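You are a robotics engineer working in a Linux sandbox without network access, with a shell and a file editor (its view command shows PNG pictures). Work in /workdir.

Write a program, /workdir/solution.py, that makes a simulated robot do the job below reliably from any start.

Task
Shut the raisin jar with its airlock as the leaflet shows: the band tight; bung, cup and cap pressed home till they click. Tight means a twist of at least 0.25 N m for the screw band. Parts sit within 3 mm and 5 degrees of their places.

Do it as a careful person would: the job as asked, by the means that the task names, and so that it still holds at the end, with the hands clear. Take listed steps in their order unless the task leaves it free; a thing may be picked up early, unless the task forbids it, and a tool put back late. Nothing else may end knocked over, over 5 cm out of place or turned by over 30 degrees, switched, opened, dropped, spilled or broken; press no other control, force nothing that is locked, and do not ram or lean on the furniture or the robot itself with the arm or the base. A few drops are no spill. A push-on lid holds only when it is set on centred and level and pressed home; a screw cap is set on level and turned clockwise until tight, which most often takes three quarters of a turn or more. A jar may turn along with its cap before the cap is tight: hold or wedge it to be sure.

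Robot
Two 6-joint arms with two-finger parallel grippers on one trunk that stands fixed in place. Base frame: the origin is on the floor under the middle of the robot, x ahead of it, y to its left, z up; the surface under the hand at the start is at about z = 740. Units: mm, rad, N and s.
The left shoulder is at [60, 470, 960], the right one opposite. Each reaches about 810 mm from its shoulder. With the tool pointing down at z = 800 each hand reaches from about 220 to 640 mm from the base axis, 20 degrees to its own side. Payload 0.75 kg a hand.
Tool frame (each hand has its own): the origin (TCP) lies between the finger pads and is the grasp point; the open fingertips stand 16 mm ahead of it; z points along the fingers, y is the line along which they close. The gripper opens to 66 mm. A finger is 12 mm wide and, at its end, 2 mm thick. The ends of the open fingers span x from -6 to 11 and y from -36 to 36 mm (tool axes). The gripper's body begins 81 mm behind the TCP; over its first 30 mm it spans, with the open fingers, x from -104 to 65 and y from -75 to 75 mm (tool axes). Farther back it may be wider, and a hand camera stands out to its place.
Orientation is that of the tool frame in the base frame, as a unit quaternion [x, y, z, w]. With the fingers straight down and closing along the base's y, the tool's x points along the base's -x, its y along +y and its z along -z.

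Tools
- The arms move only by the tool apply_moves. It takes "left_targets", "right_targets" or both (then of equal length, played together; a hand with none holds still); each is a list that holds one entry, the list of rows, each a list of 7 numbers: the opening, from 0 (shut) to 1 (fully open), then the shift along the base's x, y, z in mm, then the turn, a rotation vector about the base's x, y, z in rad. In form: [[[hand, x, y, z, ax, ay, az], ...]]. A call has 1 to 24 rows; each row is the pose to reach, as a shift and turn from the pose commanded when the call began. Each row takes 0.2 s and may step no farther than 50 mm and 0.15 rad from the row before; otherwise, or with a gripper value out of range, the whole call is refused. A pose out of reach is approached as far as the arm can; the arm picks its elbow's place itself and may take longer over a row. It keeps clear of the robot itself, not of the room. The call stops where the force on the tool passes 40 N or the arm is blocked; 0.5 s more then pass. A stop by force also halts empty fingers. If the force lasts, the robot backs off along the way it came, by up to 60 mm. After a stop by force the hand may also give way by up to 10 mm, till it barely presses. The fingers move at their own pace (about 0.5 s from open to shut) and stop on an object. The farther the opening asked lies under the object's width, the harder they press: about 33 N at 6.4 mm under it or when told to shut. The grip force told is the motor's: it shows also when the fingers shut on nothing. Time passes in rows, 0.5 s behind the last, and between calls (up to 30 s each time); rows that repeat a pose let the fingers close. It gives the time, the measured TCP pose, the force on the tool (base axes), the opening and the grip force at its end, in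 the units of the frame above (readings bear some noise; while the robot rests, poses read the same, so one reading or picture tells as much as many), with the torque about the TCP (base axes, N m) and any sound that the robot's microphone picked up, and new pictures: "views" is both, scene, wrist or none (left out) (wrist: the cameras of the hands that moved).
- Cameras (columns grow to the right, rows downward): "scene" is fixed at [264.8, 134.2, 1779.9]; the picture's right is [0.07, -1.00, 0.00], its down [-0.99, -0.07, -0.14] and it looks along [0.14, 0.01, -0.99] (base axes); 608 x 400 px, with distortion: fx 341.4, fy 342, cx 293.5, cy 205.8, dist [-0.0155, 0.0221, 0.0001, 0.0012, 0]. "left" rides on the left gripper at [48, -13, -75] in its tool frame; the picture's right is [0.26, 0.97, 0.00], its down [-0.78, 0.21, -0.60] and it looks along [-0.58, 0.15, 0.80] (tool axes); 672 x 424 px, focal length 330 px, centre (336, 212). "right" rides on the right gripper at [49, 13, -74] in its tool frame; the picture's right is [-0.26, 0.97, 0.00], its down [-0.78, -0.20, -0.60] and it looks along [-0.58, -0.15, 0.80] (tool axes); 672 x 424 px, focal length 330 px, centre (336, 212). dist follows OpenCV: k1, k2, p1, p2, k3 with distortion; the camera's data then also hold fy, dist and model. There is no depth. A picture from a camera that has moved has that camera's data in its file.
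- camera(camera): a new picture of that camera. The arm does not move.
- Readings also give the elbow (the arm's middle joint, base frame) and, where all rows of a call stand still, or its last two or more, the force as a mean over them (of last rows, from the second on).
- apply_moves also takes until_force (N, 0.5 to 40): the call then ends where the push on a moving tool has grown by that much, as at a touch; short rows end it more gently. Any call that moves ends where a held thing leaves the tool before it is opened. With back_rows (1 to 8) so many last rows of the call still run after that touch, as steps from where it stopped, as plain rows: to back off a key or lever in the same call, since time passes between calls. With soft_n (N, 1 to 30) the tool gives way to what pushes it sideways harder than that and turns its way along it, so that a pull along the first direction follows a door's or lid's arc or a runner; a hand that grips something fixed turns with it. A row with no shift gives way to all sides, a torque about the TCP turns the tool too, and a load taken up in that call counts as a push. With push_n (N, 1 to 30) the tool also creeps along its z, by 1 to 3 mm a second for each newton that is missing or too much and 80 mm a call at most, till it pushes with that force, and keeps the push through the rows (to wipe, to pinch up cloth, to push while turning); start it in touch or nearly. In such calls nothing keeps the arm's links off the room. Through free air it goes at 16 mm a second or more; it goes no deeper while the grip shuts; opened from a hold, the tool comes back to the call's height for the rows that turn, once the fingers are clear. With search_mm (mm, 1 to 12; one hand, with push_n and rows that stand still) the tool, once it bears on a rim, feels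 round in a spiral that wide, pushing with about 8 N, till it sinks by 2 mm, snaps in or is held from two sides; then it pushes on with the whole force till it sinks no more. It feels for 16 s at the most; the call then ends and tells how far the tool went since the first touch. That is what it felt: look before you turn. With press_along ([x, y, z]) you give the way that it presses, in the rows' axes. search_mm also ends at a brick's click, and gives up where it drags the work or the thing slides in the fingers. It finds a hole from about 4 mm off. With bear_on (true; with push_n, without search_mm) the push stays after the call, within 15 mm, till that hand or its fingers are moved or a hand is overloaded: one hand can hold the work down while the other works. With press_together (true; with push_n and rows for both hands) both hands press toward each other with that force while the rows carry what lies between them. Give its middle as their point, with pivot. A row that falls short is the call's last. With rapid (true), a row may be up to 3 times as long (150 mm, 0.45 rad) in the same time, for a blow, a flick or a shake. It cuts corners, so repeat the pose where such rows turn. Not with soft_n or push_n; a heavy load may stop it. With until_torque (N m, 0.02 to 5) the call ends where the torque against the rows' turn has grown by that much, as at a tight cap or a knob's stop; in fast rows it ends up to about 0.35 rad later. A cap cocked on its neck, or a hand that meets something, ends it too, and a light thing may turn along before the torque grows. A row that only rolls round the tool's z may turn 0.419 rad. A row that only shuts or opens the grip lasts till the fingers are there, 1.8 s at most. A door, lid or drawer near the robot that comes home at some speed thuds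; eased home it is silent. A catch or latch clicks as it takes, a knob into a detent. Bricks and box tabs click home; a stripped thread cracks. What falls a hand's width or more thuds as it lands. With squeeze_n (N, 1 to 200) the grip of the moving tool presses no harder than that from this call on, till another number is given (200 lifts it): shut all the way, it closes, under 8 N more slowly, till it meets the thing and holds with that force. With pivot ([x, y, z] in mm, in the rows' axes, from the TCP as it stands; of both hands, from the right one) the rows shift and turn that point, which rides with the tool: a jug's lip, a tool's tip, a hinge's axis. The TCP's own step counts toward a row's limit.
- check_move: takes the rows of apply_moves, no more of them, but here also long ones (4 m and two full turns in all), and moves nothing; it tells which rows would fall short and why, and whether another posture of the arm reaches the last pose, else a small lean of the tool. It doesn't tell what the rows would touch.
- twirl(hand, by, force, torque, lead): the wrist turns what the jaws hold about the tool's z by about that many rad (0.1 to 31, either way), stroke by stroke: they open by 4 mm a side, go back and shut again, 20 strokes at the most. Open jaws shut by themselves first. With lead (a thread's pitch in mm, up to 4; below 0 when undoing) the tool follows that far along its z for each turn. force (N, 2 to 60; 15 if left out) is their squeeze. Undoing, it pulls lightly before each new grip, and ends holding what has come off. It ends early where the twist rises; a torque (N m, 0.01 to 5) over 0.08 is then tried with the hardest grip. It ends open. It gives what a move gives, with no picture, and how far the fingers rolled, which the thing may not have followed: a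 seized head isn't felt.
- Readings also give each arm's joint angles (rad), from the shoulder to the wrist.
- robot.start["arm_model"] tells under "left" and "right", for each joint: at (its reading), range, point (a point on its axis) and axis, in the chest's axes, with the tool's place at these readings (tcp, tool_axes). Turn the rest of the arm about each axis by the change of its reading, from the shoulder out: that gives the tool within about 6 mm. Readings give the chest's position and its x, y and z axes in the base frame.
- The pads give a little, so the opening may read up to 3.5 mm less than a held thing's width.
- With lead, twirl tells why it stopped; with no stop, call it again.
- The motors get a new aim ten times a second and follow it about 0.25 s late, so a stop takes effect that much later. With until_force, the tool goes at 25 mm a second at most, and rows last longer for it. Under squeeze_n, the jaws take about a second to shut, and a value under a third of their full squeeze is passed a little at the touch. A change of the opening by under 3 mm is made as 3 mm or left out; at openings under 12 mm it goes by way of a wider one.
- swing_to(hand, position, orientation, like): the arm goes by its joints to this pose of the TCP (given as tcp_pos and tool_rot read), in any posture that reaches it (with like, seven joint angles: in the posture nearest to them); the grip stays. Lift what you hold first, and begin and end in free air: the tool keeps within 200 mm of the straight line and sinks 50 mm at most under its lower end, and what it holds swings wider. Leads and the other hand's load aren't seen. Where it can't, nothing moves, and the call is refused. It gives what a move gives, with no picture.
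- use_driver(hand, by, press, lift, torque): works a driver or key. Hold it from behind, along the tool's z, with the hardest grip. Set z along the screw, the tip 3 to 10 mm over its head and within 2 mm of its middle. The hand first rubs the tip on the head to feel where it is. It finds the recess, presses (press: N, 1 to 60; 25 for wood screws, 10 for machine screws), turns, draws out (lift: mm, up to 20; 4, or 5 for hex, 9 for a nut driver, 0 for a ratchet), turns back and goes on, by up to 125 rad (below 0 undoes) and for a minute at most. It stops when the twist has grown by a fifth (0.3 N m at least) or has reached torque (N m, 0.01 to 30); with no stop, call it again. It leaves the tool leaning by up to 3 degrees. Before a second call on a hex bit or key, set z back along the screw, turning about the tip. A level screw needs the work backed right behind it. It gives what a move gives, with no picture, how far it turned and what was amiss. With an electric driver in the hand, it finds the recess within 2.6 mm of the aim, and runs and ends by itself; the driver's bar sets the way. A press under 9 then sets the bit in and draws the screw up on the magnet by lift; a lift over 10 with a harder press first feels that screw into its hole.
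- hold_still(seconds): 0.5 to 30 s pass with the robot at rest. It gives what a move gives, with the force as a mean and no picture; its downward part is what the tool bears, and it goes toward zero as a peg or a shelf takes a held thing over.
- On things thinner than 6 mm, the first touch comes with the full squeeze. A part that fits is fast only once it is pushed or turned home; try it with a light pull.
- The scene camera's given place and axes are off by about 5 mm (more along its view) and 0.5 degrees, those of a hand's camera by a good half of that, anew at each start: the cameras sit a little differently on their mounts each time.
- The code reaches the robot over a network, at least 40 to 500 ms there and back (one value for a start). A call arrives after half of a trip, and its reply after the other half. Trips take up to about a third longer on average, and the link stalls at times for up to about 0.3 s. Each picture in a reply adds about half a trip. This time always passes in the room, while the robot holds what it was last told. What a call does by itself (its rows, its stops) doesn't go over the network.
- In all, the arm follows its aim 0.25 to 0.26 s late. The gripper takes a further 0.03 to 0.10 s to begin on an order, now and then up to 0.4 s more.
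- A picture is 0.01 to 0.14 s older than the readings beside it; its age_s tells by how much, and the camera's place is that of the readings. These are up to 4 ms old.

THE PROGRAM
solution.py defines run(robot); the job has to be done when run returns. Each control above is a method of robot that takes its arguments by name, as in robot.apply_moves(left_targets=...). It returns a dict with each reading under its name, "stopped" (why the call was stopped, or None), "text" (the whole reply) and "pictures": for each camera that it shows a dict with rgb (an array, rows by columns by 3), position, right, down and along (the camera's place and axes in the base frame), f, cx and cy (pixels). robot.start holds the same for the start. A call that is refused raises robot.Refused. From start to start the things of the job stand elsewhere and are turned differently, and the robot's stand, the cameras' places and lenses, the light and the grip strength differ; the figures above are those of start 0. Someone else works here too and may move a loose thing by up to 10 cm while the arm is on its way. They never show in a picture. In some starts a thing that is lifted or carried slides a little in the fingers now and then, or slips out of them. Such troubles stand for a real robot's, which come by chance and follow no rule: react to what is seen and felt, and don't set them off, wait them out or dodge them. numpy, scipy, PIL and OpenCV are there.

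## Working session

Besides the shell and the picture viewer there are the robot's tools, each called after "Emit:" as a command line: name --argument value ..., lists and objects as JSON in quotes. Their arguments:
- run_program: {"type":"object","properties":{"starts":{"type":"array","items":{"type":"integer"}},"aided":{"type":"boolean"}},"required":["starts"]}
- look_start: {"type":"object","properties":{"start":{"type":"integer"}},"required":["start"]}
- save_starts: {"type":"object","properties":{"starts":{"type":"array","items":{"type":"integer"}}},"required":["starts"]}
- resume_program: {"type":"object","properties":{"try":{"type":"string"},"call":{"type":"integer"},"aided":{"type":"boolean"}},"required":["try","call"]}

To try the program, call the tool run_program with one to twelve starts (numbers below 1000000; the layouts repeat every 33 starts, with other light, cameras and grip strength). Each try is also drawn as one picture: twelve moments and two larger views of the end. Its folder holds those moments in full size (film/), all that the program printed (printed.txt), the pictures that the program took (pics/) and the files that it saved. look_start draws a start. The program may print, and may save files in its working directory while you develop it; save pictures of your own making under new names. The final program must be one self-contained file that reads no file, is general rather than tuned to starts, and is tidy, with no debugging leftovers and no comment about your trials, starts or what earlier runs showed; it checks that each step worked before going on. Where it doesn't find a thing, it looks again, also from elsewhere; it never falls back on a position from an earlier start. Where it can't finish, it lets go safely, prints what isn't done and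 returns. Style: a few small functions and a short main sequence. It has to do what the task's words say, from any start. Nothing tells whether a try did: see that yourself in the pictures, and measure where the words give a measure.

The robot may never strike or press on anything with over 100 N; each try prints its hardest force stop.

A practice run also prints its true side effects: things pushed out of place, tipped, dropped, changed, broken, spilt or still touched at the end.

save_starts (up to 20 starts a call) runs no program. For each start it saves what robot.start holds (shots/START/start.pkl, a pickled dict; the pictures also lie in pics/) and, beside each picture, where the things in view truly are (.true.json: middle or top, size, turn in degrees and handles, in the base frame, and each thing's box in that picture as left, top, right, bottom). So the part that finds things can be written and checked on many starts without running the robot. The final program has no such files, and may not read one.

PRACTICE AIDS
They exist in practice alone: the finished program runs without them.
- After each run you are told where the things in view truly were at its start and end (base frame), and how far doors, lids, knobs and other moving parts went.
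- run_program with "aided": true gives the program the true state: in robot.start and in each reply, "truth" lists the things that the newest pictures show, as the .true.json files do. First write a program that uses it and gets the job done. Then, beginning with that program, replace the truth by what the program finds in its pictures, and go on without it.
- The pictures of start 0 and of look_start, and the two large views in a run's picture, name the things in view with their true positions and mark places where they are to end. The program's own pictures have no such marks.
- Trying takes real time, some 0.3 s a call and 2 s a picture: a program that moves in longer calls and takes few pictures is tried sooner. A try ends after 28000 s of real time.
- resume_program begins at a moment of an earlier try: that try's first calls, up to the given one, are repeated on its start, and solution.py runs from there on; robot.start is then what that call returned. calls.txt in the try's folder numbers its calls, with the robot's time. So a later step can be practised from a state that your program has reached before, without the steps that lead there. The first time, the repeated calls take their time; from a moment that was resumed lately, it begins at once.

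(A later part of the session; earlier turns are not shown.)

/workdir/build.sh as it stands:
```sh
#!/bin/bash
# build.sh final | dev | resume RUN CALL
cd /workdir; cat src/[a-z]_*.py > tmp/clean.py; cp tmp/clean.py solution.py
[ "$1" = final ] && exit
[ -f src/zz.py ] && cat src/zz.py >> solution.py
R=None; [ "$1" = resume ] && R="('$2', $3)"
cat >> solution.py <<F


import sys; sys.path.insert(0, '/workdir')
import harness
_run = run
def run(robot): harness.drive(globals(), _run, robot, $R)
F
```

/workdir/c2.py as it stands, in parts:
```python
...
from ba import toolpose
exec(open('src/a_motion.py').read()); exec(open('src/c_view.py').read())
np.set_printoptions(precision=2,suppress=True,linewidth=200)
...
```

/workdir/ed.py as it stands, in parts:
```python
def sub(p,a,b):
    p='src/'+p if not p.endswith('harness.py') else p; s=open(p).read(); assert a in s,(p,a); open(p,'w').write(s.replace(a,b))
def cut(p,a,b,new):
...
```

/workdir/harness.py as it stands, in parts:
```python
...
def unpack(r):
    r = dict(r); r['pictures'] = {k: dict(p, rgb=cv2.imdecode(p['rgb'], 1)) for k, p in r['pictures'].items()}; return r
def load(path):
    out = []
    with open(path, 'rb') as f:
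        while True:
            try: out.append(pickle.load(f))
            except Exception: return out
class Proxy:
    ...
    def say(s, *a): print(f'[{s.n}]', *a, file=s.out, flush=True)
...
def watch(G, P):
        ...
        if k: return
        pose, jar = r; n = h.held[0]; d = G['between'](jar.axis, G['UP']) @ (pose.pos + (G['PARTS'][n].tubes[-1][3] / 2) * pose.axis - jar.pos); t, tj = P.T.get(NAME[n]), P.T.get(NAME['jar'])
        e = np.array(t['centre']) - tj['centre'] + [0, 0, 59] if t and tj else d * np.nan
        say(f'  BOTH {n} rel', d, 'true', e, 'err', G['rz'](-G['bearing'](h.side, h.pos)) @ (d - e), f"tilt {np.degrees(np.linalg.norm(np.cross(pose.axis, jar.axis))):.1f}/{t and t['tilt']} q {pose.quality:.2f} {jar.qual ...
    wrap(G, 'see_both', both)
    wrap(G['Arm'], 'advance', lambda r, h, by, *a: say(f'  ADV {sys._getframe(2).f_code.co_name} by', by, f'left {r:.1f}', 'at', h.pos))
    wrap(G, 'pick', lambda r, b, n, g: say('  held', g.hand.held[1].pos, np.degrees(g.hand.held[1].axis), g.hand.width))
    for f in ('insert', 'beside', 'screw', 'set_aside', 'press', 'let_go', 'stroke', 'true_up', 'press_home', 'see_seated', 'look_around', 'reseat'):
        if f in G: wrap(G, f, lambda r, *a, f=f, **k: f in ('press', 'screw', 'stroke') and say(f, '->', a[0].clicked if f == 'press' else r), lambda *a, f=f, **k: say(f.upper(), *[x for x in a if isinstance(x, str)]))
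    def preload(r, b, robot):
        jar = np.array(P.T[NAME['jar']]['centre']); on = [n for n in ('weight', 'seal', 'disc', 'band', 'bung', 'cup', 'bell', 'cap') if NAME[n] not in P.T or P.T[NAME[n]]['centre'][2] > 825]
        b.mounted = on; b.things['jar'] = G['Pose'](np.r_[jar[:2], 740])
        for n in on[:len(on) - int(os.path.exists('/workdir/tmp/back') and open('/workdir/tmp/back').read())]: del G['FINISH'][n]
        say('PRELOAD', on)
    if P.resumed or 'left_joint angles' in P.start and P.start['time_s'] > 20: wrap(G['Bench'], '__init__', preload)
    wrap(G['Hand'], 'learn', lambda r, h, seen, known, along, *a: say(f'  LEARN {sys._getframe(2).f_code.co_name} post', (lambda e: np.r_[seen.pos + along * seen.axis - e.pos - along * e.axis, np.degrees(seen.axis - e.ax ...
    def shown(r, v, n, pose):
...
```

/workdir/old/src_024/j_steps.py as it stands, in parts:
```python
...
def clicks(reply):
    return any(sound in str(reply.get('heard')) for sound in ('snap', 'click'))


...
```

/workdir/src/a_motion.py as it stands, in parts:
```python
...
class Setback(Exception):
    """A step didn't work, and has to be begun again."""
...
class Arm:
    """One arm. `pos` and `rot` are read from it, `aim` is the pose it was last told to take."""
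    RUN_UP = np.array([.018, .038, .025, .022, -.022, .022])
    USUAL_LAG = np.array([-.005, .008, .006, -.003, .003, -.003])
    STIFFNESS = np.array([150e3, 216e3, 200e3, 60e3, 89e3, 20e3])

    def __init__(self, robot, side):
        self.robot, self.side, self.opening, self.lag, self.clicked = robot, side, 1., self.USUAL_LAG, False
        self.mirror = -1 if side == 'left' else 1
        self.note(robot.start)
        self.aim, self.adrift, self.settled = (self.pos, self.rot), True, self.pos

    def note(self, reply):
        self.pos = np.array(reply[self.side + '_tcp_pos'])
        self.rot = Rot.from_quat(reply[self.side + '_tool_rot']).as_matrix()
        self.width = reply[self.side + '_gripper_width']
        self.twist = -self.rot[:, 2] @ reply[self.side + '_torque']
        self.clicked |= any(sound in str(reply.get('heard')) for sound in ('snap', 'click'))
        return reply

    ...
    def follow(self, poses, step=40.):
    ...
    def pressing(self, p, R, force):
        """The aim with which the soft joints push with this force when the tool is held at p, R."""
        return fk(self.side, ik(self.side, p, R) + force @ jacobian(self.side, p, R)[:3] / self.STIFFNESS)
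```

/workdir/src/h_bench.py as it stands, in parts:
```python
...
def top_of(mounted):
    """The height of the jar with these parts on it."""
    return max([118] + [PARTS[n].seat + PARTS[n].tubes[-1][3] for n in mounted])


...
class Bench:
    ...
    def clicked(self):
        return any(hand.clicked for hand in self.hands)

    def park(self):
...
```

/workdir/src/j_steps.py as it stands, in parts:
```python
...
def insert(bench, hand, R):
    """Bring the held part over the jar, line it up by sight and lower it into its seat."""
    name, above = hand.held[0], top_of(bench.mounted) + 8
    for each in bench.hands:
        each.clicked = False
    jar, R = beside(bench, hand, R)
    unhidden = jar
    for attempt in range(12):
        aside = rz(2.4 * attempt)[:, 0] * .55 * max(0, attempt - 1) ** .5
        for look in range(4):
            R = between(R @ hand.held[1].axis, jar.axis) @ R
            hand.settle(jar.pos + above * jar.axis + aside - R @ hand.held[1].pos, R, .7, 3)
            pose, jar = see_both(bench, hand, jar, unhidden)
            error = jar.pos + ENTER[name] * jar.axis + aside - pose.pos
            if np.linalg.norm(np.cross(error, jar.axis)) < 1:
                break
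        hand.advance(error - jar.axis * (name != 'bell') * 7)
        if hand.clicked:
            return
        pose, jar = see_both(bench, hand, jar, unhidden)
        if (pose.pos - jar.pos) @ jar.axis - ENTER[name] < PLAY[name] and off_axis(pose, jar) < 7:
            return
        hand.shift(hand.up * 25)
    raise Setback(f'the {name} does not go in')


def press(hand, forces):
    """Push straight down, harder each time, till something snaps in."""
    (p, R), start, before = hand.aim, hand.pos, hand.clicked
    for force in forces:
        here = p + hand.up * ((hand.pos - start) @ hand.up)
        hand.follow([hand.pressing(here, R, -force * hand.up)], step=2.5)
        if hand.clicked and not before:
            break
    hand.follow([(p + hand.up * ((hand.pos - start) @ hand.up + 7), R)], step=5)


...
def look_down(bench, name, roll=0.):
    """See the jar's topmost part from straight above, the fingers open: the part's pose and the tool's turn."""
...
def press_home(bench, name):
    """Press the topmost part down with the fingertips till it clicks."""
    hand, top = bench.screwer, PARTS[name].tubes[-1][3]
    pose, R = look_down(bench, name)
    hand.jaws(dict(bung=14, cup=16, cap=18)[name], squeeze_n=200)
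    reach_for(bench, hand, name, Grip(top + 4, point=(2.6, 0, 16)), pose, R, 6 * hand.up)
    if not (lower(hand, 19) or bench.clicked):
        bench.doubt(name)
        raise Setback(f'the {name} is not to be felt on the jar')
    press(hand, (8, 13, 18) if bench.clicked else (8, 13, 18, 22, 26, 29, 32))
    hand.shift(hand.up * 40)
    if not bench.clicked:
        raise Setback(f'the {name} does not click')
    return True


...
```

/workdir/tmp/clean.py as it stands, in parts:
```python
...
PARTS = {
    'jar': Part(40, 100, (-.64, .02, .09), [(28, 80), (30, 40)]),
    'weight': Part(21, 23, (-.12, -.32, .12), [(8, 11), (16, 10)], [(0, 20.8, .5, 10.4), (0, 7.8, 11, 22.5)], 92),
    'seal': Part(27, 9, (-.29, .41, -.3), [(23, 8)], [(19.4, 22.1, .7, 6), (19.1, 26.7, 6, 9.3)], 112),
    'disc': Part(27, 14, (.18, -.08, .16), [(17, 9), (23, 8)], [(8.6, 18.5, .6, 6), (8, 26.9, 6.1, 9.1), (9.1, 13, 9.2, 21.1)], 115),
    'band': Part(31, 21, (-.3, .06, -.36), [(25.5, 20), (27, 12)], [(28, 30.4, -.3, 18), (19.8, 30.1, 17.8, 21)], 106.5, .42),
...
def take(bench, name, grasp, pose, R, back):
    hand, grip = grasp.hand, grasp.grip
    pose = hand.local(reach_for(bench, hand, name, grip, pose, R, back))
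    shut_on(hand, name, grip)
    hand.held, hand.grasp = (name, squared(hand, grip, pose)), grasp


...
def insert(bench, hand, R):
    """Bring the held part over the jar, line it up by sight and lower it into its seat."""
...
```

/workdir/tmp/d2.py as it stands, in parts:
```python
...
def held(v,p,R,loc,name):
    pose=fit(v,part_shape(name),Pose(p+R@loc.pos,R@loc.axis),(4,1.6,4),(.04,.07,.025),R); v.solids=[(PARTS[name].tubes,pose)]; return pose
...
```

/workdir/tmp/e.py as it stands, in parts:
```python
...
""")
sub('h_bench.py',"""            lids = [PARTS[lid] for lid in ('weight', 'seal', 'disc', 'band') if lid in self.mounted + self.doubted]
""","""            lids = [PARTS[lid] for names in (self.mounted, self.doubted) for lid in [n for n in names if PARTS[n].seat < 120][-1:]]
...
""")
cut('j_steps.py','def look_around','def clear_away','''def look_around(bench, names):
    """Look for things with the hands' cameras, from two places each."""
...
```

```bash
cd /workdir && grep -n "DOWN cup\|DOWN bell" runs/047_start1011/out.txt runs/042_start239/out.txt runs/047_start1015/out.txt | cut -c1-150; grep -l "bell.*tilt\(9\|17\|18\)" runs/*/out.txt | head; cat tmp/rawlib.py | head -30; cat raw.py
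```

```text
runs/047_start1011/out.txt:419:[479]   DOWN cup tilt 1.1 q0.34 z133.8 <cup 481,-181 z872-948 yaw-135 tilt0> <jar 481,-181 z740-858 yaw-157 tilt0>
runs/047_start1011/out.txt:469:[536]   DOWN bell tilt 0.6 q0.41 z172.7 <bell 478,-182 z913-943 yaw58 tilt0> <jar 481,-181 z740-858 yaw-157 tilt0>
runs/042_start239/out.txt:454:[536]   DOWN cup tilt 1.1 q0.46 z132.9 <cup 369,75 z872-948 yaw76 tilt0> <jar 369,75 z740-858 yaw-144 tilt0>
runs/042_start239/out.txt:518:[622]   DOWN bell tilt 0.5 q0.44 z172.8 <bell 368,78 z913-943 yaw76 tilt0> <jar 369,75 z740-858 yaw-144 tilt0>
runs/047_start1015/out.txt:434:[508]   DOWN cup tilt 0.7 q0.38 z132.5 <cup 313,-73 z872-948 yaw-87 tilt0> <jar 313,-73 z740-858 yaw-58 tilt0>
runs/047_start1015/out.txt:478:[562]   DOWN bell tilt 0.4 q0.41 z172.7 <bell 312,-73 z913-943 yaw-19 tilt0> <jar 313,-73 z740-858 yaw-58 tilt0>
runs/016_start0/out.txt
runs/016_start3/out.txt
runs/016_start5/out.txt
runs/016_start6/out.txt
runs/018_start0/out.txt
runs/018_start3/out.txt
runs/018_start5/out.txt
runs/018_start6/out.txt
runs/019_start3/out.txt
runs/020_start3/out.txt
import json, cv2, numpy as np, sys
sys.path.insert(0,'/workdir/tmp')
from clean import *
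np.set_printoptions(precision=1, suppress=True, linewidth=200)
def pic(run,name):
    j=json.load(open(f'/workdir/runs/{run}/pics/{name}.json')); j['rgb']=cv2.imread(f'/workdir/runs/{run}/pics/{name}.png')[...,::-1].copy(); return j
def tcp(run,name):
    """the tool's pose for a hand picture, by the nominal mount"""
    side=name.split('_')[1]; v=View(pic(run,name))
    e,ax={'left':([48,-13,-75],[[.26,.97,0],[-.78,.21,-.6],[-.58,.15,.8]]),'right':([49,13,-74],[[-.26,.97,0],[-.78,-.2,-.6],[-.58,-.15,.8]])}[side]
    R=v.axes.T@Rot.from_matrix(ax).as_matrix(); return v.eye-R@e,R,v
FINGER_=FINGER
def hview(run,name,width):
    p,R,v=tcp(run,name)
    for s in (1,-1): v.cover(((FINGER+[0,width/2,0])*[1,s,1])@R.T+p)
    return p,R,v
def draw(v,Ps,sc=2):
    im=cv2.resize(v.rgb,None,fx=sc,fy=sc,interpolation=cv2.INTER_CUBIC)
    for k,Pt in enumerate(Ps):
        for q in (v.project(Pt)+.5)*sc-.5: cv2.circle(im,tuple(np.int32(q*16)),16,[(255,0,255),(0,255,255),(0,255,0),(255,255,0)][k%4],-1,cv2.LINE_AA,4)
    return im[...,::-1]
"""raw.py RUN from to [cols scale]: contact sheet of a run's own pictures (file numbers)"""
import sys, glob, cv2, numpy as np, os
run=sys.argv[1]; fs=sorted(glob.glob(f'runs/{run}/pics/*.png'))
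if ',' in sys.argv[2]:
    want=[int(x) for x in sys.argv[2].split(',') if x]; fs=[f for f in fs if int(os.path.basename(f)[:3]) in want]; rest=sys.argv[3:]
else:
    a,b=int(sys.argv[2]),int(sys.argv[3]); fs=[f for f in fs if a<=int(os.path.basename(f)[:3])<=b]; rest=sys.argv[4:]
cols=int(rest[0]) if rest else 4; sc=float(rest[1]) if len(rest)>1 else .55
ims=[]
for f in fs:
    im=cv2.resize(cv2.imread(f),(int(672*sc),int(424*sc)),interpolation=cv2.INTER_AREA); cv2.putText(im,os.path.basename(f)[:-4],(3,14),0,.5,(0,255,255),1); ims.append(im)
while len(ims)%cols: ims.append(ims[0]*0)
cv2.imwrite('tmp/s.png',np.vstack([np.hstack(ims[i:i+cols]) for i in range(0,len(ims),cols)])); print(len(fs))
```

```bash
cd /workdir && grep -n "fit bell.*tilt\(9\|17\|18\)" runs/0[2-5]*/out.txt | awk -F: '{print $1}' | uniq -c | head -20; grep "fit bell.*tilt1[78]" runs/0[2-5]*/out.txt | head -8 | cut -c1-200
cat > tmp/crop.py <<'E'
import sys; sys.path.insert(0,'/workdir')
import harness, cv2, numpy as np
ims=[]
for run,call in (('047_start1011',479),('047_start1011',536),('042_start239',536),('042_start239',622)):
    T=harness.load(f'runs/{run}/tape.pkl'); r=harness.unpack(T[call][2]); p=list(r['pictures'].values())[0]
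    t=[t for t in r['truth'] if t['name']=='airlock cup'][0]; l,tp,rr,b=t['box']; cx,cy=(l+rr)//2,tp+60
    im=p['rgb'][max(cy-90,0):cy+90,cx-90:cx+90,::-1]; ims.append(cv2.resize(im,(540,540),interpolation=cv2.INTER_CUBIC))
cv2.imwrite('tmp/s.png',np.vstack([np.hstack(ims[:2]),np.hstack(ims[2:])]))
E
python3 tmp/crop.py
```

```text
     83 runs/033_start13/out.txt
     29 runs/033_start20/out.txt
     56 runs/033_start21/out.txt
    135 runs/033_start9/out.txt
     84 runs/034_start17/out.txt
     54 runs/034_start21/out.txtTraceback (most recent call last):
  File "/workdir/tmp/crop.py", line 6, in <module>
    t=[t for t in r['truth'] if t['name']=='airlock cup'][0]; l,tp,rr,b=t['box']; cx,cy=(l+rr)//2,tp+60
                                                                        ~^^^^^^^
KeyError: 'box'
```

View /workdir/tmp/s.png

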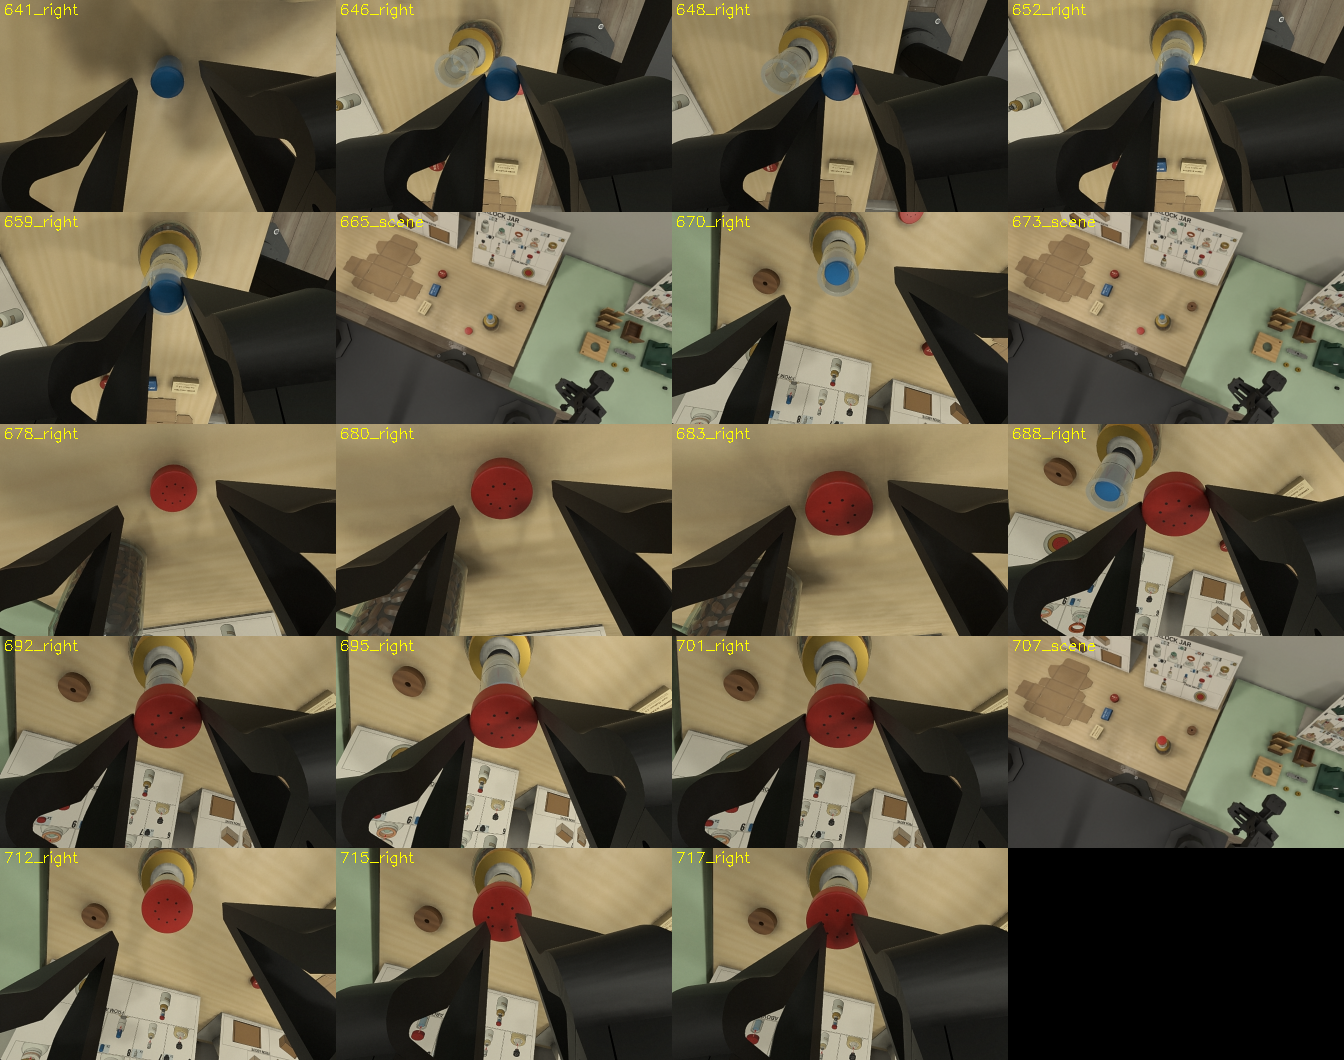

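```bash
cd /workdir && grep "fit bell.*tilt9" runs/033_start13/out.txt runs/034_start17/out.txt runs/033_start9/out.txt| awk '{print $1}' | uniq | head -40 | tr '\n' ' '
cat > tmp/crop.py <<'E'
import sys; sys.path.insert(0,'/workdir')
import harness, cv2, numpy as np
ims=[]
for run,call in (('047_start1011',479),('047_start1011',536),('042_start239',536),('042_start239',622)):
    T=harness.load(f'runs/{run}/tape.pkl'); r=harness.unpack(T[call][2]); p=list(r['pictures'].values())[0]
    cx,cy=336,110
    im=p['rgb'][max(cy-90,0):cy+90,cx-90:cx+90,::-1]; ims.append(cv2.resize(im,(540,540),interpolation=cv2.INTER_CUBIC))
cv2.imwrite('tmp/s.png',np.vstack([np.hstack(ims[:2]),np.hstack(ims[2:])]))
E
python3 tmp/crop.py
```

```text
runs/033_start13/out.txt:[34] runs/033_start13/out.txt:[43] runs/033_start13/out.txt:[52] runs/033_start13/out.txt:[55] runs/033_start13/out.txt:[59] runs/034_start17/out.txt:[214] runs/034_start17/out.txt:[222] runs/034_start17/out.txt:[224] runs/034_start17/out.txt:[229] runs/033_start9/out.txt:[33] runs/033_start9/out.txt:[42] runs/033_start9/out.txt:[50] runs/033_start9/out.txt:[58] runs/033_start9/out.txt:[66] 
```

View /workdir/tmp/s.png

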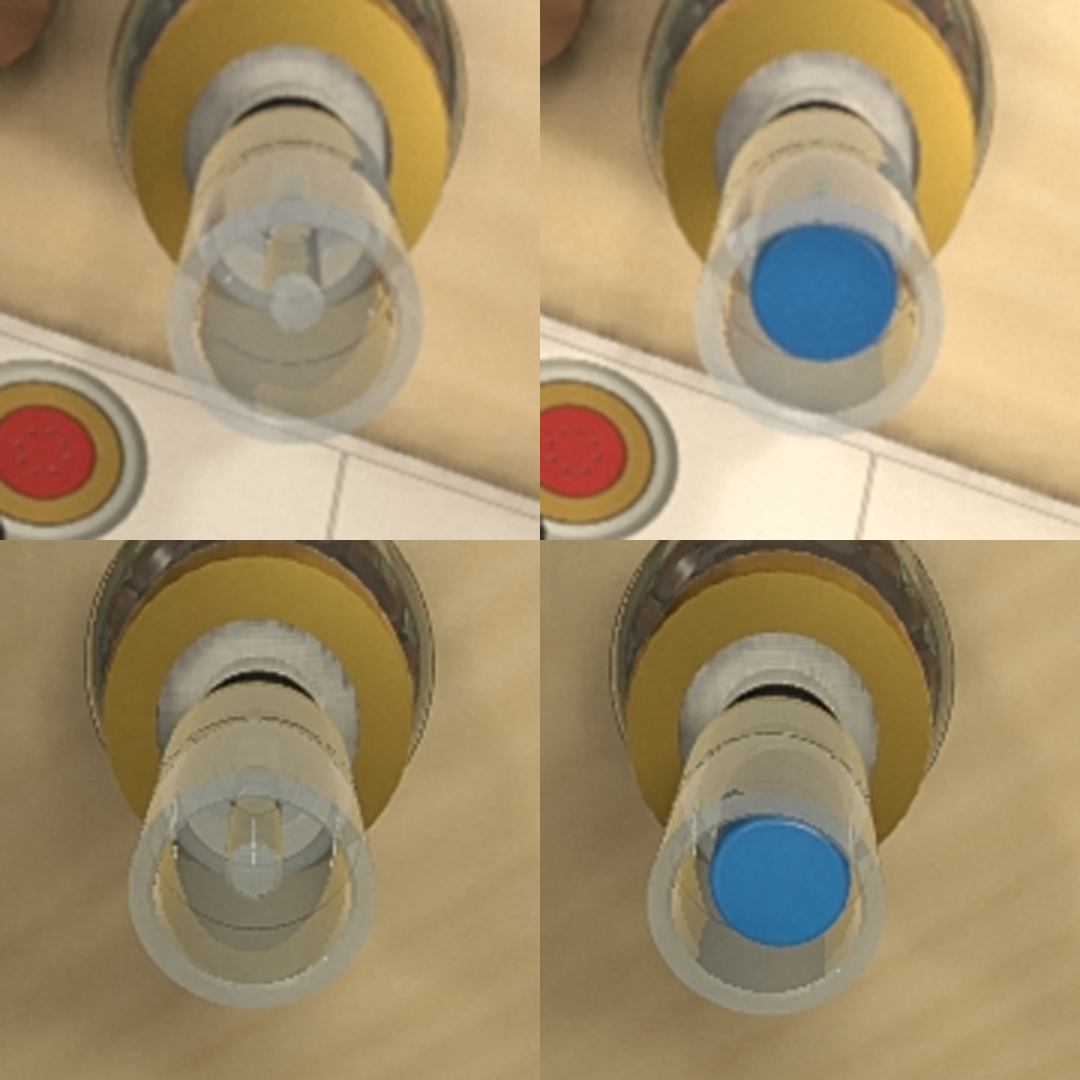

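```bash
cd /workdir && cat ed.py && cat > tmp/e1.py <<'E'
import sys; sys.path.insert(0,'/workdir')
from ed import *
sub('a_motion.py', '''"""One arm. `pos` and `rot` are read from it, `aim` is the pose it was last told to take."""''',
 '''"""One arm. `pos` and `rot` are read from it, `aim` is the pose it was last told to take. `clicks` are those heard, less the pops."""''')
sub('a_motion.py', "self.lag, self.clicked = robot, side, 1., self.USUAL_LAG, False", "self.lag, self.clicks = robot, side, 1., self.USUAL_LAG, 0")
sub('a_motion.py', '''        self.clicked |= any(sound in str(reply.get('heard')) for sound in ('snap', 'click'))
''', '''        self.clicks += str(reply.get('heard')).count('snap') - str(reply.get('heard')).count('pop')
''')
sub('h_bench.py', '''        return any(hand.clicked for hand in self.hands)
''', '''        """Whether every push fit on the jar has clicked home, and none has popped out again."""
        return sum(hand.clicks for hand in self.hands) >= len({'bung', 'cup', 'cap'} & set(self.mounted))
''')
sub('j_steps.py', '''    name, above = hand.held[0], top_of(bench.mounted) + 8
    for each in bench.hands:
        each.clicked = False
''', '''    name, above, clicks = hand.held[0], top_of(bench.mounted) + 8, hand.clicks
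''')
sub('j_steps.py', "        if hand.clicked:\n            return\n", "        if hand.clicks > clicks:\n            return\n")
sub('j_steps.py', '''def press(hand, forces):
    """Push straight down, harder each time, till something snaps in."""
    (p, R), start, before = hand.aim, hand.pos, hand.clicked
    for force in forces:
        here = p + hand.up * ((hand.pos - start) @ hand.up)
        hand.follow([hand.pressing(here, R, -force * hand.up)], step=2.5)
        if hand.clicked and not before:
            break
''', '''def press(hand, forces):
    """Push straight down with these forces in turn, and let up again."""
    (p, R), start = hand.aim, hand.pos
    for force in forces:
        here = p + hand.up * ((hand.pos - start) @ hand.up)
        hand.follow([hand.pressing(here, R, -force * hand.up)], step=2.5)
''')
sub('j_steps.py', '''    """Press the topmost part down with the fingertips till it clicks."""
    hand, top = bench.screwer, PARTS[name].tubes[-1][3]
    pose, R = look_down(bench, name)
''', '''    """Press the topmost part down with the fingertips, harder each time, till it and those under it have clicked."""
    hand, top = bench.screwer, PARTS[name].tubes[-1][3]
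    pose, R = look_down(bench, name)
    if bench.clicked:
        return True
''')
sub('j_steps.py', "    press(hand, (8, 13, 18) if bench.clicked else (8, 13, 18, 22, 26, 29, 32))\n", "    press(hand, (force for force in (8, 13, 18, 22, 26, 29, 32) if not bench.clicked))\n")
sub('j_steps.py', "raise Setback(f'the {name} does not click')", "raise Setback(f'the {name} has not clicked home')")
sub('harness.py', "a[0].clicked if f == 'press'", "a[0].clicks if f == 'press'")
sub('harness.py', "        say('PRELOAD', on)", "        b.hands[0].clicks = int(open('/workdir/tmp/clicks').read()) if os.path.exists('/workdir/tmp/clicks') else len({'bung', 'cup', 'cap'} & set(on))\n        say('PRELOAD', on)")
E
python3 tmp/e1.py && grep -n "click" src/*.py; tail -25 runs/051_start1038/calls.txt | cut -c1-160
```

```text
def sub(p,a,b):
    p='src/'+p if not p.endswith('harness.py') else p; s=open(p).read(); assert a in s,(p,a); open(p,'w').write(s.replace(a,b))
def cut(p,a,b,new):
    p='src/'+p if not p.endswith('harness.py') else p; s=open(p).read(); i=s.index(a); j=s.index(b,i) if b else len(s); open(p,'w').write(s[:i]+new+s[j:])
src/a_motion.py:85:    """One arm. `pos` and `rot` are read from it, `aim` is the pose it was last told to take. `clicks` are those heard, less the pops."""
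src/a_motion.py:91:        self.robot, self.side, self.opening, self.lag, self.clicks = robot, side, 1., self.USUAL_LAG, 0
src/a_motion.py:101:        self.clicks += str(reply.get('heard')).count('snap') - str(reply.get('heard')).count('pop')
src/h_bench.py:78:    def clicked(self):
src/h_bench.py:79:        """Whether every push fit on the jar has clicked home, and none has popped out again."""
src/h_bench.py:80:        return sum(hand.clicks for hand in self.hands) >= len({'bung', 'cup', 'cap'} & set(self.mounted))
src/j_steps.py:105:    name, above, clicks = hand.held[0], top_of(bench.mounted) + 8, hand.clicks
src/j_steps.py:118:        if hand.clicks > clicks:
src/j_steps.py:258:    """Press the topmost part down with the fingertips, harder each time, till it and those under it have clicked."""
src/j_steps.py:261:    if bench.clicked:
src/j_steps.py:265:    if not (lower(hand, 19) or bench.clicked):
src/j_steps.py:268:    press(hand, (force for force in (8, 13, 18, 22, 26, 29, 32) if not bench.clicked))
src/j_steps.py:270:    if not bench.clicked:
src/j_steps.py:271:        raise Setback(f'the {name} has not clicked home')
652 1229.5 s apply_moves
653 1231.5 s apply_moves
654 1236.2 s apply_moves
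655 1237.3 s swing_to
656 1237.7 s camera
657 1239.8 s apply_moves
658 1244.5 s apply_moves
659 1245.8 s apply_moves
660 1247.8 s apply_moves
661 1248.2 s camera
662 1250.4 s apply_moves
663 1252.4 s apply_moves
664 1252.8 s camera
665 1254.5 s apply_moves
666 1254.8 s camera
667 1256.3 s apply_moves
668 1257.6 s apply_moves
669 1258.7 s apply_moves
670 1260.7 s apply_moves
671 1262.4 s apply_moves
672 1264.1 s apply_moves
673 1266.3 s apply_moves
674 1268.0 s apply_moves
675 1272.7 s apply_moves
676 1273.8 s swing_to
```

```bash
cd /workdir && python3 - <<'E'
import sys,glob,collections; sys.path.insert(0,'/workdir')
import harness
T=harness.load('runs/047_start1011/tape.pkl')
for kind in ('camera','swing_to','apply_moves'):
    r=[r for n,k,r in T if n==kind][3]; print(kind,list(r), r['text'][:200] if kind=='camera' else '')
C=collections.Counter()
for f in sorted(glob.glob('runs/03[3-9]*/tape.pkl')):
    for n,k,r in harness.load(f):
        if r.get('heard'): C[n,r['heard']]+=1
print(C)
E
echo 1 > tmp/back; echo 2 > tmp/clicks; ./build.sh dev; ls src
```

```text
camera ['stopped', 'text', 'taken', 'truth', 'pictures'] taken
swing_to ['stopped', 'text', 'time_s', 'left_tcp_pos', 'left_tool_rot', 'left_force', 'left_torque', 'left_gripper_width', 'left_grip_force', 'left_joint angles', 'left_elbow', 'right_tcp_pos', 'right_tool_rot', 'right_force', 'right_torque', 'right_gripper_width', 'right_grip_force', 'right_joint angles', 'right_elbow', 'chest position', 'chest axes', 'truth', 'pictures'] 
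apply_moves ['stopped', 'text', 'time_s', 'left_tcp_pos', 'left_tool_rot', 'left_force', 'left_torque', 'left_gripper_width', 'left_grip_force', 'left_joint angles', 'left_elbow', 'right_tcp_pos', 'right_tool_rot', 'right_force', 'right_torque', 'right_gripper_width', 'right_grip_force', 'right_joint angles', 'right_elbow', "right joints allow a turn about the tool's z of", 'chest position', 'chest axes', 'truth', 'pictures'] 
Counter({('apply_moves', 'snap'): 22, ('apply_moves', 'thud'): 16, ('apply_moves', 'pop'): 3, ('swing_to', 'thud'): 1, ('apply_moves', 'snap, pop'): 1})
a_motion.py
b_parts.py
c_view.py
d_find.py
e_fit.py
f_hand.py
g_plan.py
h_bench.py
i_grasp.py
j_steps.py
```

Emit:
resume_program --try "051_start1038" --call 676 --aided true

```text
start 1038: the program ran to its end; ended at 1281 s after 9 calls; force stops 0; side effects: none; picture: runs/052_start1038/film.png
truly, at the start (base frame, mm): raisin jar middle [538.0, -164.0, 799.0], turned 128.0 degrees; stoneware weight middle [438.0, 7.0, 752.0], turned 175.0 degrees; jar seal middle [359.0, -265.0, 745.0], turned 10.0 degrees; lid disc middle [620.0, 53.0, 750.0], turned 23.0 degrees; airlock bell middle [483.0, -75.0, 755.0], turned -98.0 degrees; screw band middle [478.0, -318.0, 750.0], turned 66.0 degrees; bored bung middle [442.0, -145.0, 749.0], turned 69.0 degrees; airlock cup middle [674.0, -59.0, 756.0], turned 85.0 degrees; vent cap middle [364.0, -84.0, 746.0], turned 26.0 degrees; airlock block middle [590.0, -270.0, 750.0], turned -90.0 degrees; dried starter pack middle [385.0, 175.0, 748.0], turned -4.0 degrees; salt pack middle [495.0, 175.0, 748.0], turned 5.0 degrees; mill deck middle [540.0, -693.0, 758.0], turned -90.0 degrees; deck rest middle [540.0,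 -693.0, 746.0], turned -90.0 degrees; brown mailer right inner wall middle [451.0, 279.0, 741.0], turned to -0.0 degrees (shut 90.0, open 0.0); notched side panel middle [664.0, -702.0, 783.0], turned -90.0 degrees
truly, at the end (base frame, mm): raisin jar middle [442.0, -175.0, 799.0], turned 72.0 degrees; lid disc middle [442.0, -175.0, 866.0], turned -55.0 degrees; screw band middle [442.0, -175.0, 857.0], turned -63.0 degrees; vent cap middle [442.0, -175.0, 945.0], turned 69.0 degrees; brown mailer left front ear middle [370.0, 582.0, 741.0], turned to -0.0 degrees (shut 90.0, open 0.0); brown mailer front wall middle [369.0, 470.0, 741.0], turned to 0.0 degrees (shut 90.0, open 0.0); brown mailer left outer wall middle [451.0, 594.0, 741.0], turned to -0.0 degrees (shut 90.0, open 0.0); brown mailer left wall top middle [451.0, 628.0, 741.0], turned to -0.0 degrees (shut 90.0, open 0.0); brown mailer middle [451.0, 470.0, 741.0], turned -90.0 degrees; brown mailer left inner wall middle [451.0, 661.0, 741.0], turned to -0.0 degrees (shut 90.0, open 0.0); brown mailer right front ear middle [370.0, 358.0, 741.0], turned to -0.0 degrees (shut 90.0, open 0.0); brown mailer left back ear middle [532.0, 582.0, 741.0], turned to 0.0 degrees (shut 90.0, open 0.0); brown mailer back wall middle [533.0, 470.0, 741.0], turned to -0.0 degrees (shut 90.0, open 0.0); brown mailer right outer wall middle [451.0, 346.0, 741.0], turned to -0.0 degrees (shut 90.0, open 0.0); mill deck middle [540.0, -693.0, 758.0], turned -90.0 degrees; brown mailer right wall top middle [451.0, 312.0, 741.0], turned to -0.0 degrees (shut 90.0, open 0.0)
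truly, parts that move: brown mailer right inner wall turns from 90 (shut) to 0 (open) degrees: -0 at the start, -0 to -0 on the way, -0 at the end; brown mailer left front ear turns from 90 (shut) to 0 (open) degrees: -0 at the start, -0 to -0 on the way, -0 at the end; brown mailer front wall turns from 90 (shut) to 0 (open) degrees: 0 at the start, 0 to 0 on the way, 0 at the end; brown mailer left outer wall turns from 90 (shut) to 0 (open) degrees: -0 at the start, -0 to -0 on the way, -0 at the end; brown mailer left wall top turns from 90 (shut) to 0 (open) degrees: -0 at the start, -0 to -0 on the way, -0 at the end; brown mailer left inner wall turns from 90 (shut) to 0 (open) degrees: -0 at the start, -0 to -0 on the way, -0 at the end; brown mailer right front ear turns from 90 (shut) to 0 (open) degrees: -0 at the start, -0 to -0 on the way, -0 at the end; brown mailer right wall top turns from 90 (shut) to 0 (open) degrees: -0 at the start, -0 to -0 on the way, -0 at the end
Traceback (most recent call last):
  File "/workdir/harness.py", line 109, in drive
    try: main(P)
         ~~~~^^^
  File "solution.py", line 1463, in run
    persist(get_ready, bench)
    ~~~~~~~^^^^^^^^^^^^^^^^^^
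  File "solution.py", line 1451, in persist
    if step(bench, *names):
       ~~~~^^^^^^^^^^^^^^^
  File "solution.py", line 1420, in get_ready
    if unsure := [name for name in PARTS if bench.things[name].quality < (.25 if name in ('jar', 'band') else .48)]:
                                            ~~~~~~~~~~~~^^^^^^
KeyError: 'weight'
```

```bash
cd /workdir && python3 - <<'E'
from ed import *
sub('harness.py', "b.mounted = on; b.things['jar']", "b.mounted = on; b.things.update({n: G['Pose'](np.zeros(3), quality=2) for n in on}); b.things['jar']")
E
```

```text
(no output)
```

Emit:
resume_program --try "051_start1038" --call 676 --aided true

```text
start 1038: the program ran to its end; ended at 1617 s after 212 calls; force stops 8, the hardest at 42 N; side effects: none; picture: runs/053_start1038/film.png
truly, at the start (base frame, mm): raisin jar middle [538.0, -164.0, 799.0], turned 128.0 degrees; stoneware weight middle [438.0, 7.0, 752.0], turned 175.0 degrees; jar seal middle [359.0, -265.0, 745.0], turned 10.0 degrees; lid disc middle [620.0, 53.0, 750.0], turned 23.0 degrees; airlock bell middle [483.0, -75.0, 755.0], turned -98.0 degrees; screw band middle [478.0, -318.0, 750.0], turned 66.0 degrees; bored bung middle [442.0, -145.0, 749.0], turned 69.0 degrees; airlock cup middle [674.0, -59.0, 756.0], turned 85.0 degrees; vent cap middle [364.0, -84.0, 746.0], turned 26.0 degrees; airlock block middle [590.0, -270.0, 750.0], turned -90.0 degrees; dried starter pack middle [385.0, 175.0, 748.0], turned -4.0 degrees; salt pack middle [495.0, 175.0, 748.0], turned 5.0 degrees; mill deck middle [540.0, -693.0, 758.0], turned -90.0 degrees; deck rest middle [540.0, -693.0, 746.0], turned -90.0 degrees; brown mailer right inner wall middle [451.0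, 279.0, 741.0], turned to -0.0 degrees (shut 90.0, open 0.0); notched side panel middle [664.0, -702.0, 783.0], turned -90.0 degrees
truly, at the end (base frame, mm): raisin jar middle [441.0, -176.0, 799.0], turned 72.0 degrees; lid disc middle [442.0, -176.0, 866.0], turned -55.0 degrees; screw band middle [441.0, -176.0, 857.0], turned -63.0 degrees; vent cap middle [441.0, -176.0, 944.0], turned 72.0 degrees; brown mailer left front ear middle [370.0, 582.0, 741.0], turned to -0.0 degrees (shut 90.0, open 0.0); brown mailer front wall middle [369.0, 470.0, 741.0], turned to 0.0 degrees (shut 90.0, open 0.0); brown mailer left outer wall middle [451.0, 594.0, 741.0], turned to -0.0 degrees (shut 90.0, open 0.0); brown mailer left wall top middle [451.0, 628.0, 741.0], turned to -0.0 degrees (shut 90.0, open 0.0); brown mailer middle [451.0, 470.0, 741.0], turned -90.0 degrees; brown mailer left inner wall middle [451.0, 661.0, 741.0], turned to -0.0 degrees (shut 90.0, open 0.0); brown mailer right front ear middle [370.0, 358.0, 741.0], turned to -0.0 degrees (shut 90.0, open 0.0); brown mailer left back ear middle [532.0, 582.0, 741.0], turned to 0.0 degrees (shut 90.0, open 0.0); brown mailer back wall middle [533.0, 470.0, 741.0], turned to -0.0 degrees (shut 90.0, open 0.0); brown mailer right outer wall middle [451.0, 346.0, 741.0], turned to -0.0 degrees (shut 90.0, open 0.0); mill deck middle [540.0, -693.0, 758.0], turned -90.0 degrees; brown mailer right wall top middle [451.0, 312.0, 741.0], turned to -0.0 degrees (shut 90.0, open 0.0)
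truly, parts that move: brown mailer right inner wall turns from 90 (shut) to 0 (open) degrees: -0 at the start, -0 to -0 on the way, -0 at the end; brown mailer left front ear turns from 90 (shut) to 0 (open) degrees: -0 at the start, -0 to -0 on the way, -0 at the end; brown mailer front wall turns from 90 (shut) to 0 (open) degrees: 0 at the start, 0 to 0 on the way, 0 at the end; brown mailer left outer wall turns from 90 (shut) to 0 (open) degrees: -0 at the start, -0 to -0 on the way, -0 at the end; brown mailer left wall top turns from 90 (shut) to 0 (open) degrees: -0 at the start, -0 to -0 on the way, -0 at the end; brown mailer left inner wall turns from 90 (shut) to 0 (open) degrees: -0 at the start, -0 to -0 on the way, -0 at the end; brown mailer right front ear turns from 90 (shut) to 0 (open) degrees: -0 at the start, -0 to -0 on the way, -0 at the end; brown mailer left back ear turns from 90 (shut) to 0 (open) degrees: 0 at the start, 0 to 0 on the way, 0 at the end
stopped in row 2 (right hand): the force on the tool passed its limit at 40 N (the readings are from after the stop)
stopped in row 2 (right hand): the force on the tool passed its limit at 40 N (the readings are from after the stop)
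stopped in row 3 (right hand): the force on the tool passed its limit at 42 N (the readings are from after the stop)
stopped in row 2 (right hand): the force on the tool passed its limit at 40 N (the readings are from after the stop)
stopped in row 2 (right hand): the force on the tool passed its limit at 40 N (the readings are from after the stop)
stopped in row 2 (right hand): the force on the tool passed its limit at 40 N (the readings are from after the stop)
stopped in row 2 (right hand): the force on the tool passed its limit at 40 N (the readings are from after the stop)
stopped in row 2 (right hand): the force on the tool passed its limit at 40 N (the readings are from after the stop)
Not done: cap
```

```bash
cd /workdir; grep -v "settle\|fit \|shows" runs/053_start1038/out.txt | cut -c1-230 | head -48; grep -c heard runs/053_start1038/out.txt; tail -1 runs/053_start1038/out.txt
```

```text
[0] PRELOAD ['weight', 'seal', 'disc', 'band', 'bung', 'cup', 'bell', 'cap']
[2] calibrate left True [ 2.3 -2.  -3.9]
[4] calibrate right True [-0.9 -0.3  2.6]
[5] survey jar:0.34(6) block:0.66 <jar 442,-175 z740-858 yaw72 tilt0>  <cap 442,-175 z939-951 yaw69 tilt0>
[6] survey jar:0.34(6) block:0.66 <jar 442,-175 z740-858 yaw72 tilt0>  <cap 442,-175 z939-951 yaw69 tilt0>
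[6] PRESS_HOME cap
[11]   DOWN cap tilt 3.0 q0.68 z200.5 <cap 442,-175 z939-951 yaw69 tilt0> <jar 442,-175 z740-858 yaw72 tilt0>
[12]   jaws/press_home t1295.3 [ 436.9 -170.2  996.7] aim [ 436.3 -167.7 1002. ] F [-2.1, -2.3, 0.0] T [0.07, -0.04, 0.1] w17.6 q5 -0.01 {'squeeze_n': 200}  
[15]   ADV reach_for by [ 1.7  0.2 -5.1] left 0.0 at [ 440.6 -169.8  972.4]
[19]   ADV lower by [ -0.  -0. -19.] left 14.3 at [ 438.7 -168.2  967.9]
[19] PRESS
[20]   follow/press t1305.6 [ 437.7 -168.3  967.4] aim [ 437.5 -171.3  958.5] F [-5.4, -2.7, 13.2] T [0.01, -0.14, -0.05] w17.6 q5 -0.00   
[21]   follow/press t1307.3 [ 438.6 -167.6  967. ] aim [ 436.  -172.5  950.4] F [-1.6, 0.6, 18.8] T [0.07, -0.05, -0.03] w17.6 q5 -0.00   
[22]   follow/press t1309.0 [ 437.2 -168.1  966.6] aim [ 434.3 -173.8  942.6] F [-5.6, -2.9, 23.8] T [-0.05, -0.14, 0.11] w17.6 q5 -0.00   
[23]   follow/press t1310.4 [ 439.1 -167.7  966.3] aim [ 433.  -174.9  936.2] F [2.4, 3.0, 30.4] T [-0.08, 0.13, 0.05] w17.6 q5 -0.00   
[24]   follow/press t1311.9 [ 439.3 -167.9  966.1] aim [ 431.5 -176.   930. ] F [6.8, 5.7, 38.0] T [-0.06, 0.21, -0.01] w17.6 q5 -0.00   
[25]   follow/press t1313.4 [ 439.2 -167.8  967.3] aim [ 439.2 -167.8  967.3] F [1.2, 0.2, 3.5] T [-0.05, 0.06, 0.0] w17.6 q5 -0.00  stopped in row 2 (right hand): the force on the tool passed its limit at 40 N (the reading {'stop
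[25] SETBACK stopped in row 2 (right hand): the force on the tool passed its limit at 40 N (the readings are from after the stop)
[30] survey jar:0.36(6) block:0.67(9) <jar 442,-175 z740-858 yaw72 tilt0>  <cap 442,-175 z938-950 yaw69 tilt0>
[30] PRESS_HOME cap
[35]   DOWN cap tilt 3.1 q0.70 z199.0 <cap 442,-175 z938-950 yaw69 tilt0> <jar 442,-175 z740-858 yaw72 tilt0>
[36]   jaws/press_home t1335.6 [ 437.1 -170.1  994. ] aim [ 435.9 -168.5  999.9] F [-2.2, -2.0, -0.1] T [0.08, -0.01, 0.08] w17.9 q5 0.00 {'squeeze_n': 200}  
[41]   ADV reach_for by [ 0.4  1.4 -5.7] left 0.0 at [ 440.5 -171.6  971. ]
[45]   ADV lower by [ -0.  -0. -19.] left 15.3 at [ 439.1 -169.9  967.1]
[45] PRESS
[46]   follow/press t1348.5 [ 438.1 -170.2  967. ] aim [ 436.7 -172.   958.4] F [-1.7, -1.3, 14.2] T [0.06, -0.12, 0.04] w17.9 q5 -0.00   
[47]   follow/press t1350.2 [ 437.6 -170.2  966.8] aim [ 435.2 -173.2  950.8] F [-3.8, -2.2, 18.1] T [0.15, -0.02, 0.05] w17.9 q5 -0.00   
[48]   follow/press t1351.9 [ 438.1 -169.7  966.3] aim [ 433.6 -174.4  943.1] F [2.6, 2.8, 25.1] T [0.03, 0.0, 0.16] w17.9 q5 -0.00   
[49]   follow/press t1353.3 [ 437.9 -169.7  966.1] aim [ 432.2 -175.5  936.7] F [-0.1, -0.1, 30.2] T [0.16, 0.0, 0.08] w17.9 q5 -0.00   
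[50]   follow/press t1354.8 [ 438.  -169.6  966. ] aim [ 430.8 -176.7  930.6] F [-1.5, 0.3, 32.5] T [0.09, 0.03, 0.09] w17.9 q5 -0.00   
[51]   follow/press t1356.4 [ 438.8 -169.2  967.2] aim [ 438.8 -169.2  967.2] F [0.5, 1.3, 3.1] T [-0.06, 0.06, -0.02] w17.9 q5 -0.00  stopped in row 2 (right hand): the force on the tool passed its limit at 40 N (the reading {'st
[51] SETBACK stopped in row 2 (right hand): the force on the tool passed its limit at 40 N (the readings are from after the stop)
[56] survey jar:0.36(6) block:0.66(9) <jar 442,-175 z740-858 yaw72 tilt0>  <cap 442,-175 z938-950 yaw69 tilt0>
[56] PRESS_HOME cap
[61]   DOWN cap tilt 3.1 q0.71 z199.0 <cap 442,-175 z938-950 yaw69 tilt0> <jar 442,-175 z740-858 yaw72 tilt0>
[62]   jaws/press_home t1378.8 [ 434.9 -171.   993.9] aim [ 435.3 -168.6 1000.5] F [-4.8, -4.3, -0.8] T [0.1, -0.03, 0.09] w18.5 q5 0.00 {'squeeze_n': 200}  
[67]   ADV reach_for by [ 1.4  0.9 -6. ] left 0.0 at [ 440.2 -169.8  970.9]
[71]   ADV lower by [ -0.  -0. -19.] left 15.3 at [ 438.6 -169.1  967. ]
[71] PRESS
[72]   follow/press t1392.0 [ 438.5 -169.6  966.7] aim [ 437.4 -171.5  958. ] F [-5.0, -2.6, 11.2] T [0.07, -0.06, -0.02] w18.5 q5 -0.00   
[73]   follow/press t1393.6 [ 438.3 -169.   966.5] aim [ 435.9 -172.7  950.2] F [-2.5, -1.6, 19.0] T [0.16, 0.01, -0.02] w18.5 q5 -0.00   
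[74]   follow/press t1395.3 [ 438.1 -168.8  966.6] aim [ 434.3 -174.   942.5] F [-3.8, -2.9, 23.2] T [0.09, -0.01, 0.0] w18.5 q5 -0.00   
[75]   follow/press t1396.8 [ 438.2 -168.5  966.5] aim [ 432.9 -175.1  936.6] F [1.1, 0.3, 30.1] T [-0.08, 0.12, -0.04] w18.5 q5 -0.00   
[76]   follow/press t1398.2 [ 438.1 -168.8  966.3] aim [ 431.5 -176.2  930.6] F [-2.8, -2.1, 33.7] T [0.07, 0.05, -0.06] w18.5 q5 -0.00   
[77]   follow/press t1399.5 [ 438.2 -168.6  966.2] aim [ 430.4 -177.1  926. ] F [2.6, 3.8, 39.8] T [-0.06, 0.2, -0.05] w18.5 q5 -0.00   
[78]   follow/press t1400.8 [ 438.2 -168.7  966.1] aim [ 429.2 -178.   921.5] F [1.5, 1.5, 42.0] T [0.05, 0.1, -0.02] w18.5 q5 -0.00   
[79]   follow/press t1402.0 [ 438.2 -169.   967.3] aim [ 438.2 -169.   967.3] F [1.7, 0.1, 3.8] T [-0.07, 0.05, 0.0] w18.5 q5 -0.00  stopped in row 3 (right hand): the force on the tool passed its limit at 42 N (the reading {'stop
[79] SETBACK stopped in row 3 (right hand): the force on the tool passed its limit at 42 N (the readings are from after the stop)
0
[208] END   <disc 442,-176 z855-876 yaw-55 tilt0> <band 441,-176 z846-867 yaw-63 tilt0> <bung 441,-176 z866-885 yaw75 tilt0>  <cap 441,-176 z938-950 yaw72 tilt0> <block 590,-270 z740-760 yaw-90 tilt0> <cup 441,-176 z871-947 yaw-82 tilt0> <jar 441,-176 z740-858 yaw72 tilt0>
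```

```bash
cd /workdir && cat > tmp/two.py <<'E'
import glob,re
for f in sorted(glob.glob('runs/0[2-5]*/out.txt')):
    if f<'runs/025': continue
    s=open(f).read(); e=s.strip().split('\n')[-1]
    P={m[0]:tuple(map(float,m[1:])) for m in re.findall(r'<(\w+) (-?\d+),(-?\d+) z(\d+)-(\d+) yaw-?\d+ tilt(\d+)>',e)}
    if 'cap' not in P or P['cap'][2]<930 or 'PRELOAD' in s: continue
    h=re.findall(r"^\[(\d+)\].*'heard': '(.*?)'",s,re.M); t=' '.join(x[1] for x in h)
    if t.count('snap')-t.count('pop')!=3 or P['cap'][2]>938: print(f,[x for x in h if x[1]!='thud'],[(n,P[n][2]) for n in ('bung','cup','cap')])
E
python3 tmp/two.py; python3 - <<'E'
import sys; sys.path.insert(0,'/workdir')
import harness
T=harness.load('/workdir/runs/053_start1038/tape.pkl')
print([(i,r['heard']) for i,(n,k,r) in enumerate(T) if r.get('heard')]); print(T[25][2]['text'][-900:])
E
```

```text
runs/025_start46/out.txt [('407', 'snap'), ('541', 'snap'), ('631', 'snap')] [('bung', 867.0), ('cup', 871.0), ('cap', 939.0)]
runs/026_start49/out.txt [('523', 'snap'), ('587', 'snap'), ('694', 'snap'), ('719', 'pop')] [('bung', 868.0), ('cup', 872.0), ('cap', 939.0)]
runs/026_start52/out.txt [('424', 'snap'), ('494', 'snap')] [('bung', 867.0), ('cup', 871.0), ('cap', 939.0)]
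runs/030_start60/out.txt [('388', 'snap'), ('455', 'snap'), ('527', 'snap')] [('bung', 867.0), ('cup', 871.0), ('cap', 939.0)]
runs/035_start75/out.txt [('372', 'snap'), ('430', 'snap'), ('532', 'snap'), ('533', 'pop')] [('bung', 868.0), ('cup', 872.0), ('cap', 939.0)]
[]
 0.975, 0.025, 0.14]
left_force: [-0.1, 0.6, -0.2]
left_torque: [0.0, -0.01, -0.01]
left_gripper_width: 39.8
left_grip_force: 0.0
left_joint angles: [-0.351, -0.532, 0.0, 2.175, 0.0, 1.215, -0.002]
left_elbow: [-34.9, 434.9, 1249.0]
right_tcp_pos: [439.2, -167.8, 967.3]
right_tool_rot: [-0.33, 0.944, 0.002, 0.003]
right_force: [1.2, 0.2, 3.5]
right_torque: [-0.05, 0.06, 0.0]
right_gripper_width: 17.6
right_grip_force: 0.1
right_joint angles: [0.672, 0.457, 0.0, 1.234, 0.002, 1.445, -0.002]
right_elbow: [205.0, -353.9, 1202.9]
right joints allow a turn about the tool's z of: [2.967, -2.967]
chest position: [-0.1, 0.0, 959.9]
chest axes: [[1.0, 0.0, 0.0001], [0.0, 1.0, 0.0], [-0.0001, 0.0, 1.0]]
stops so far: 1, the hardest at 40 N
stopped in row 2 (right hand): the force on the tool passed its limit at 40 N (the readings are from after the stop); the commanded pose is now the measured one
```

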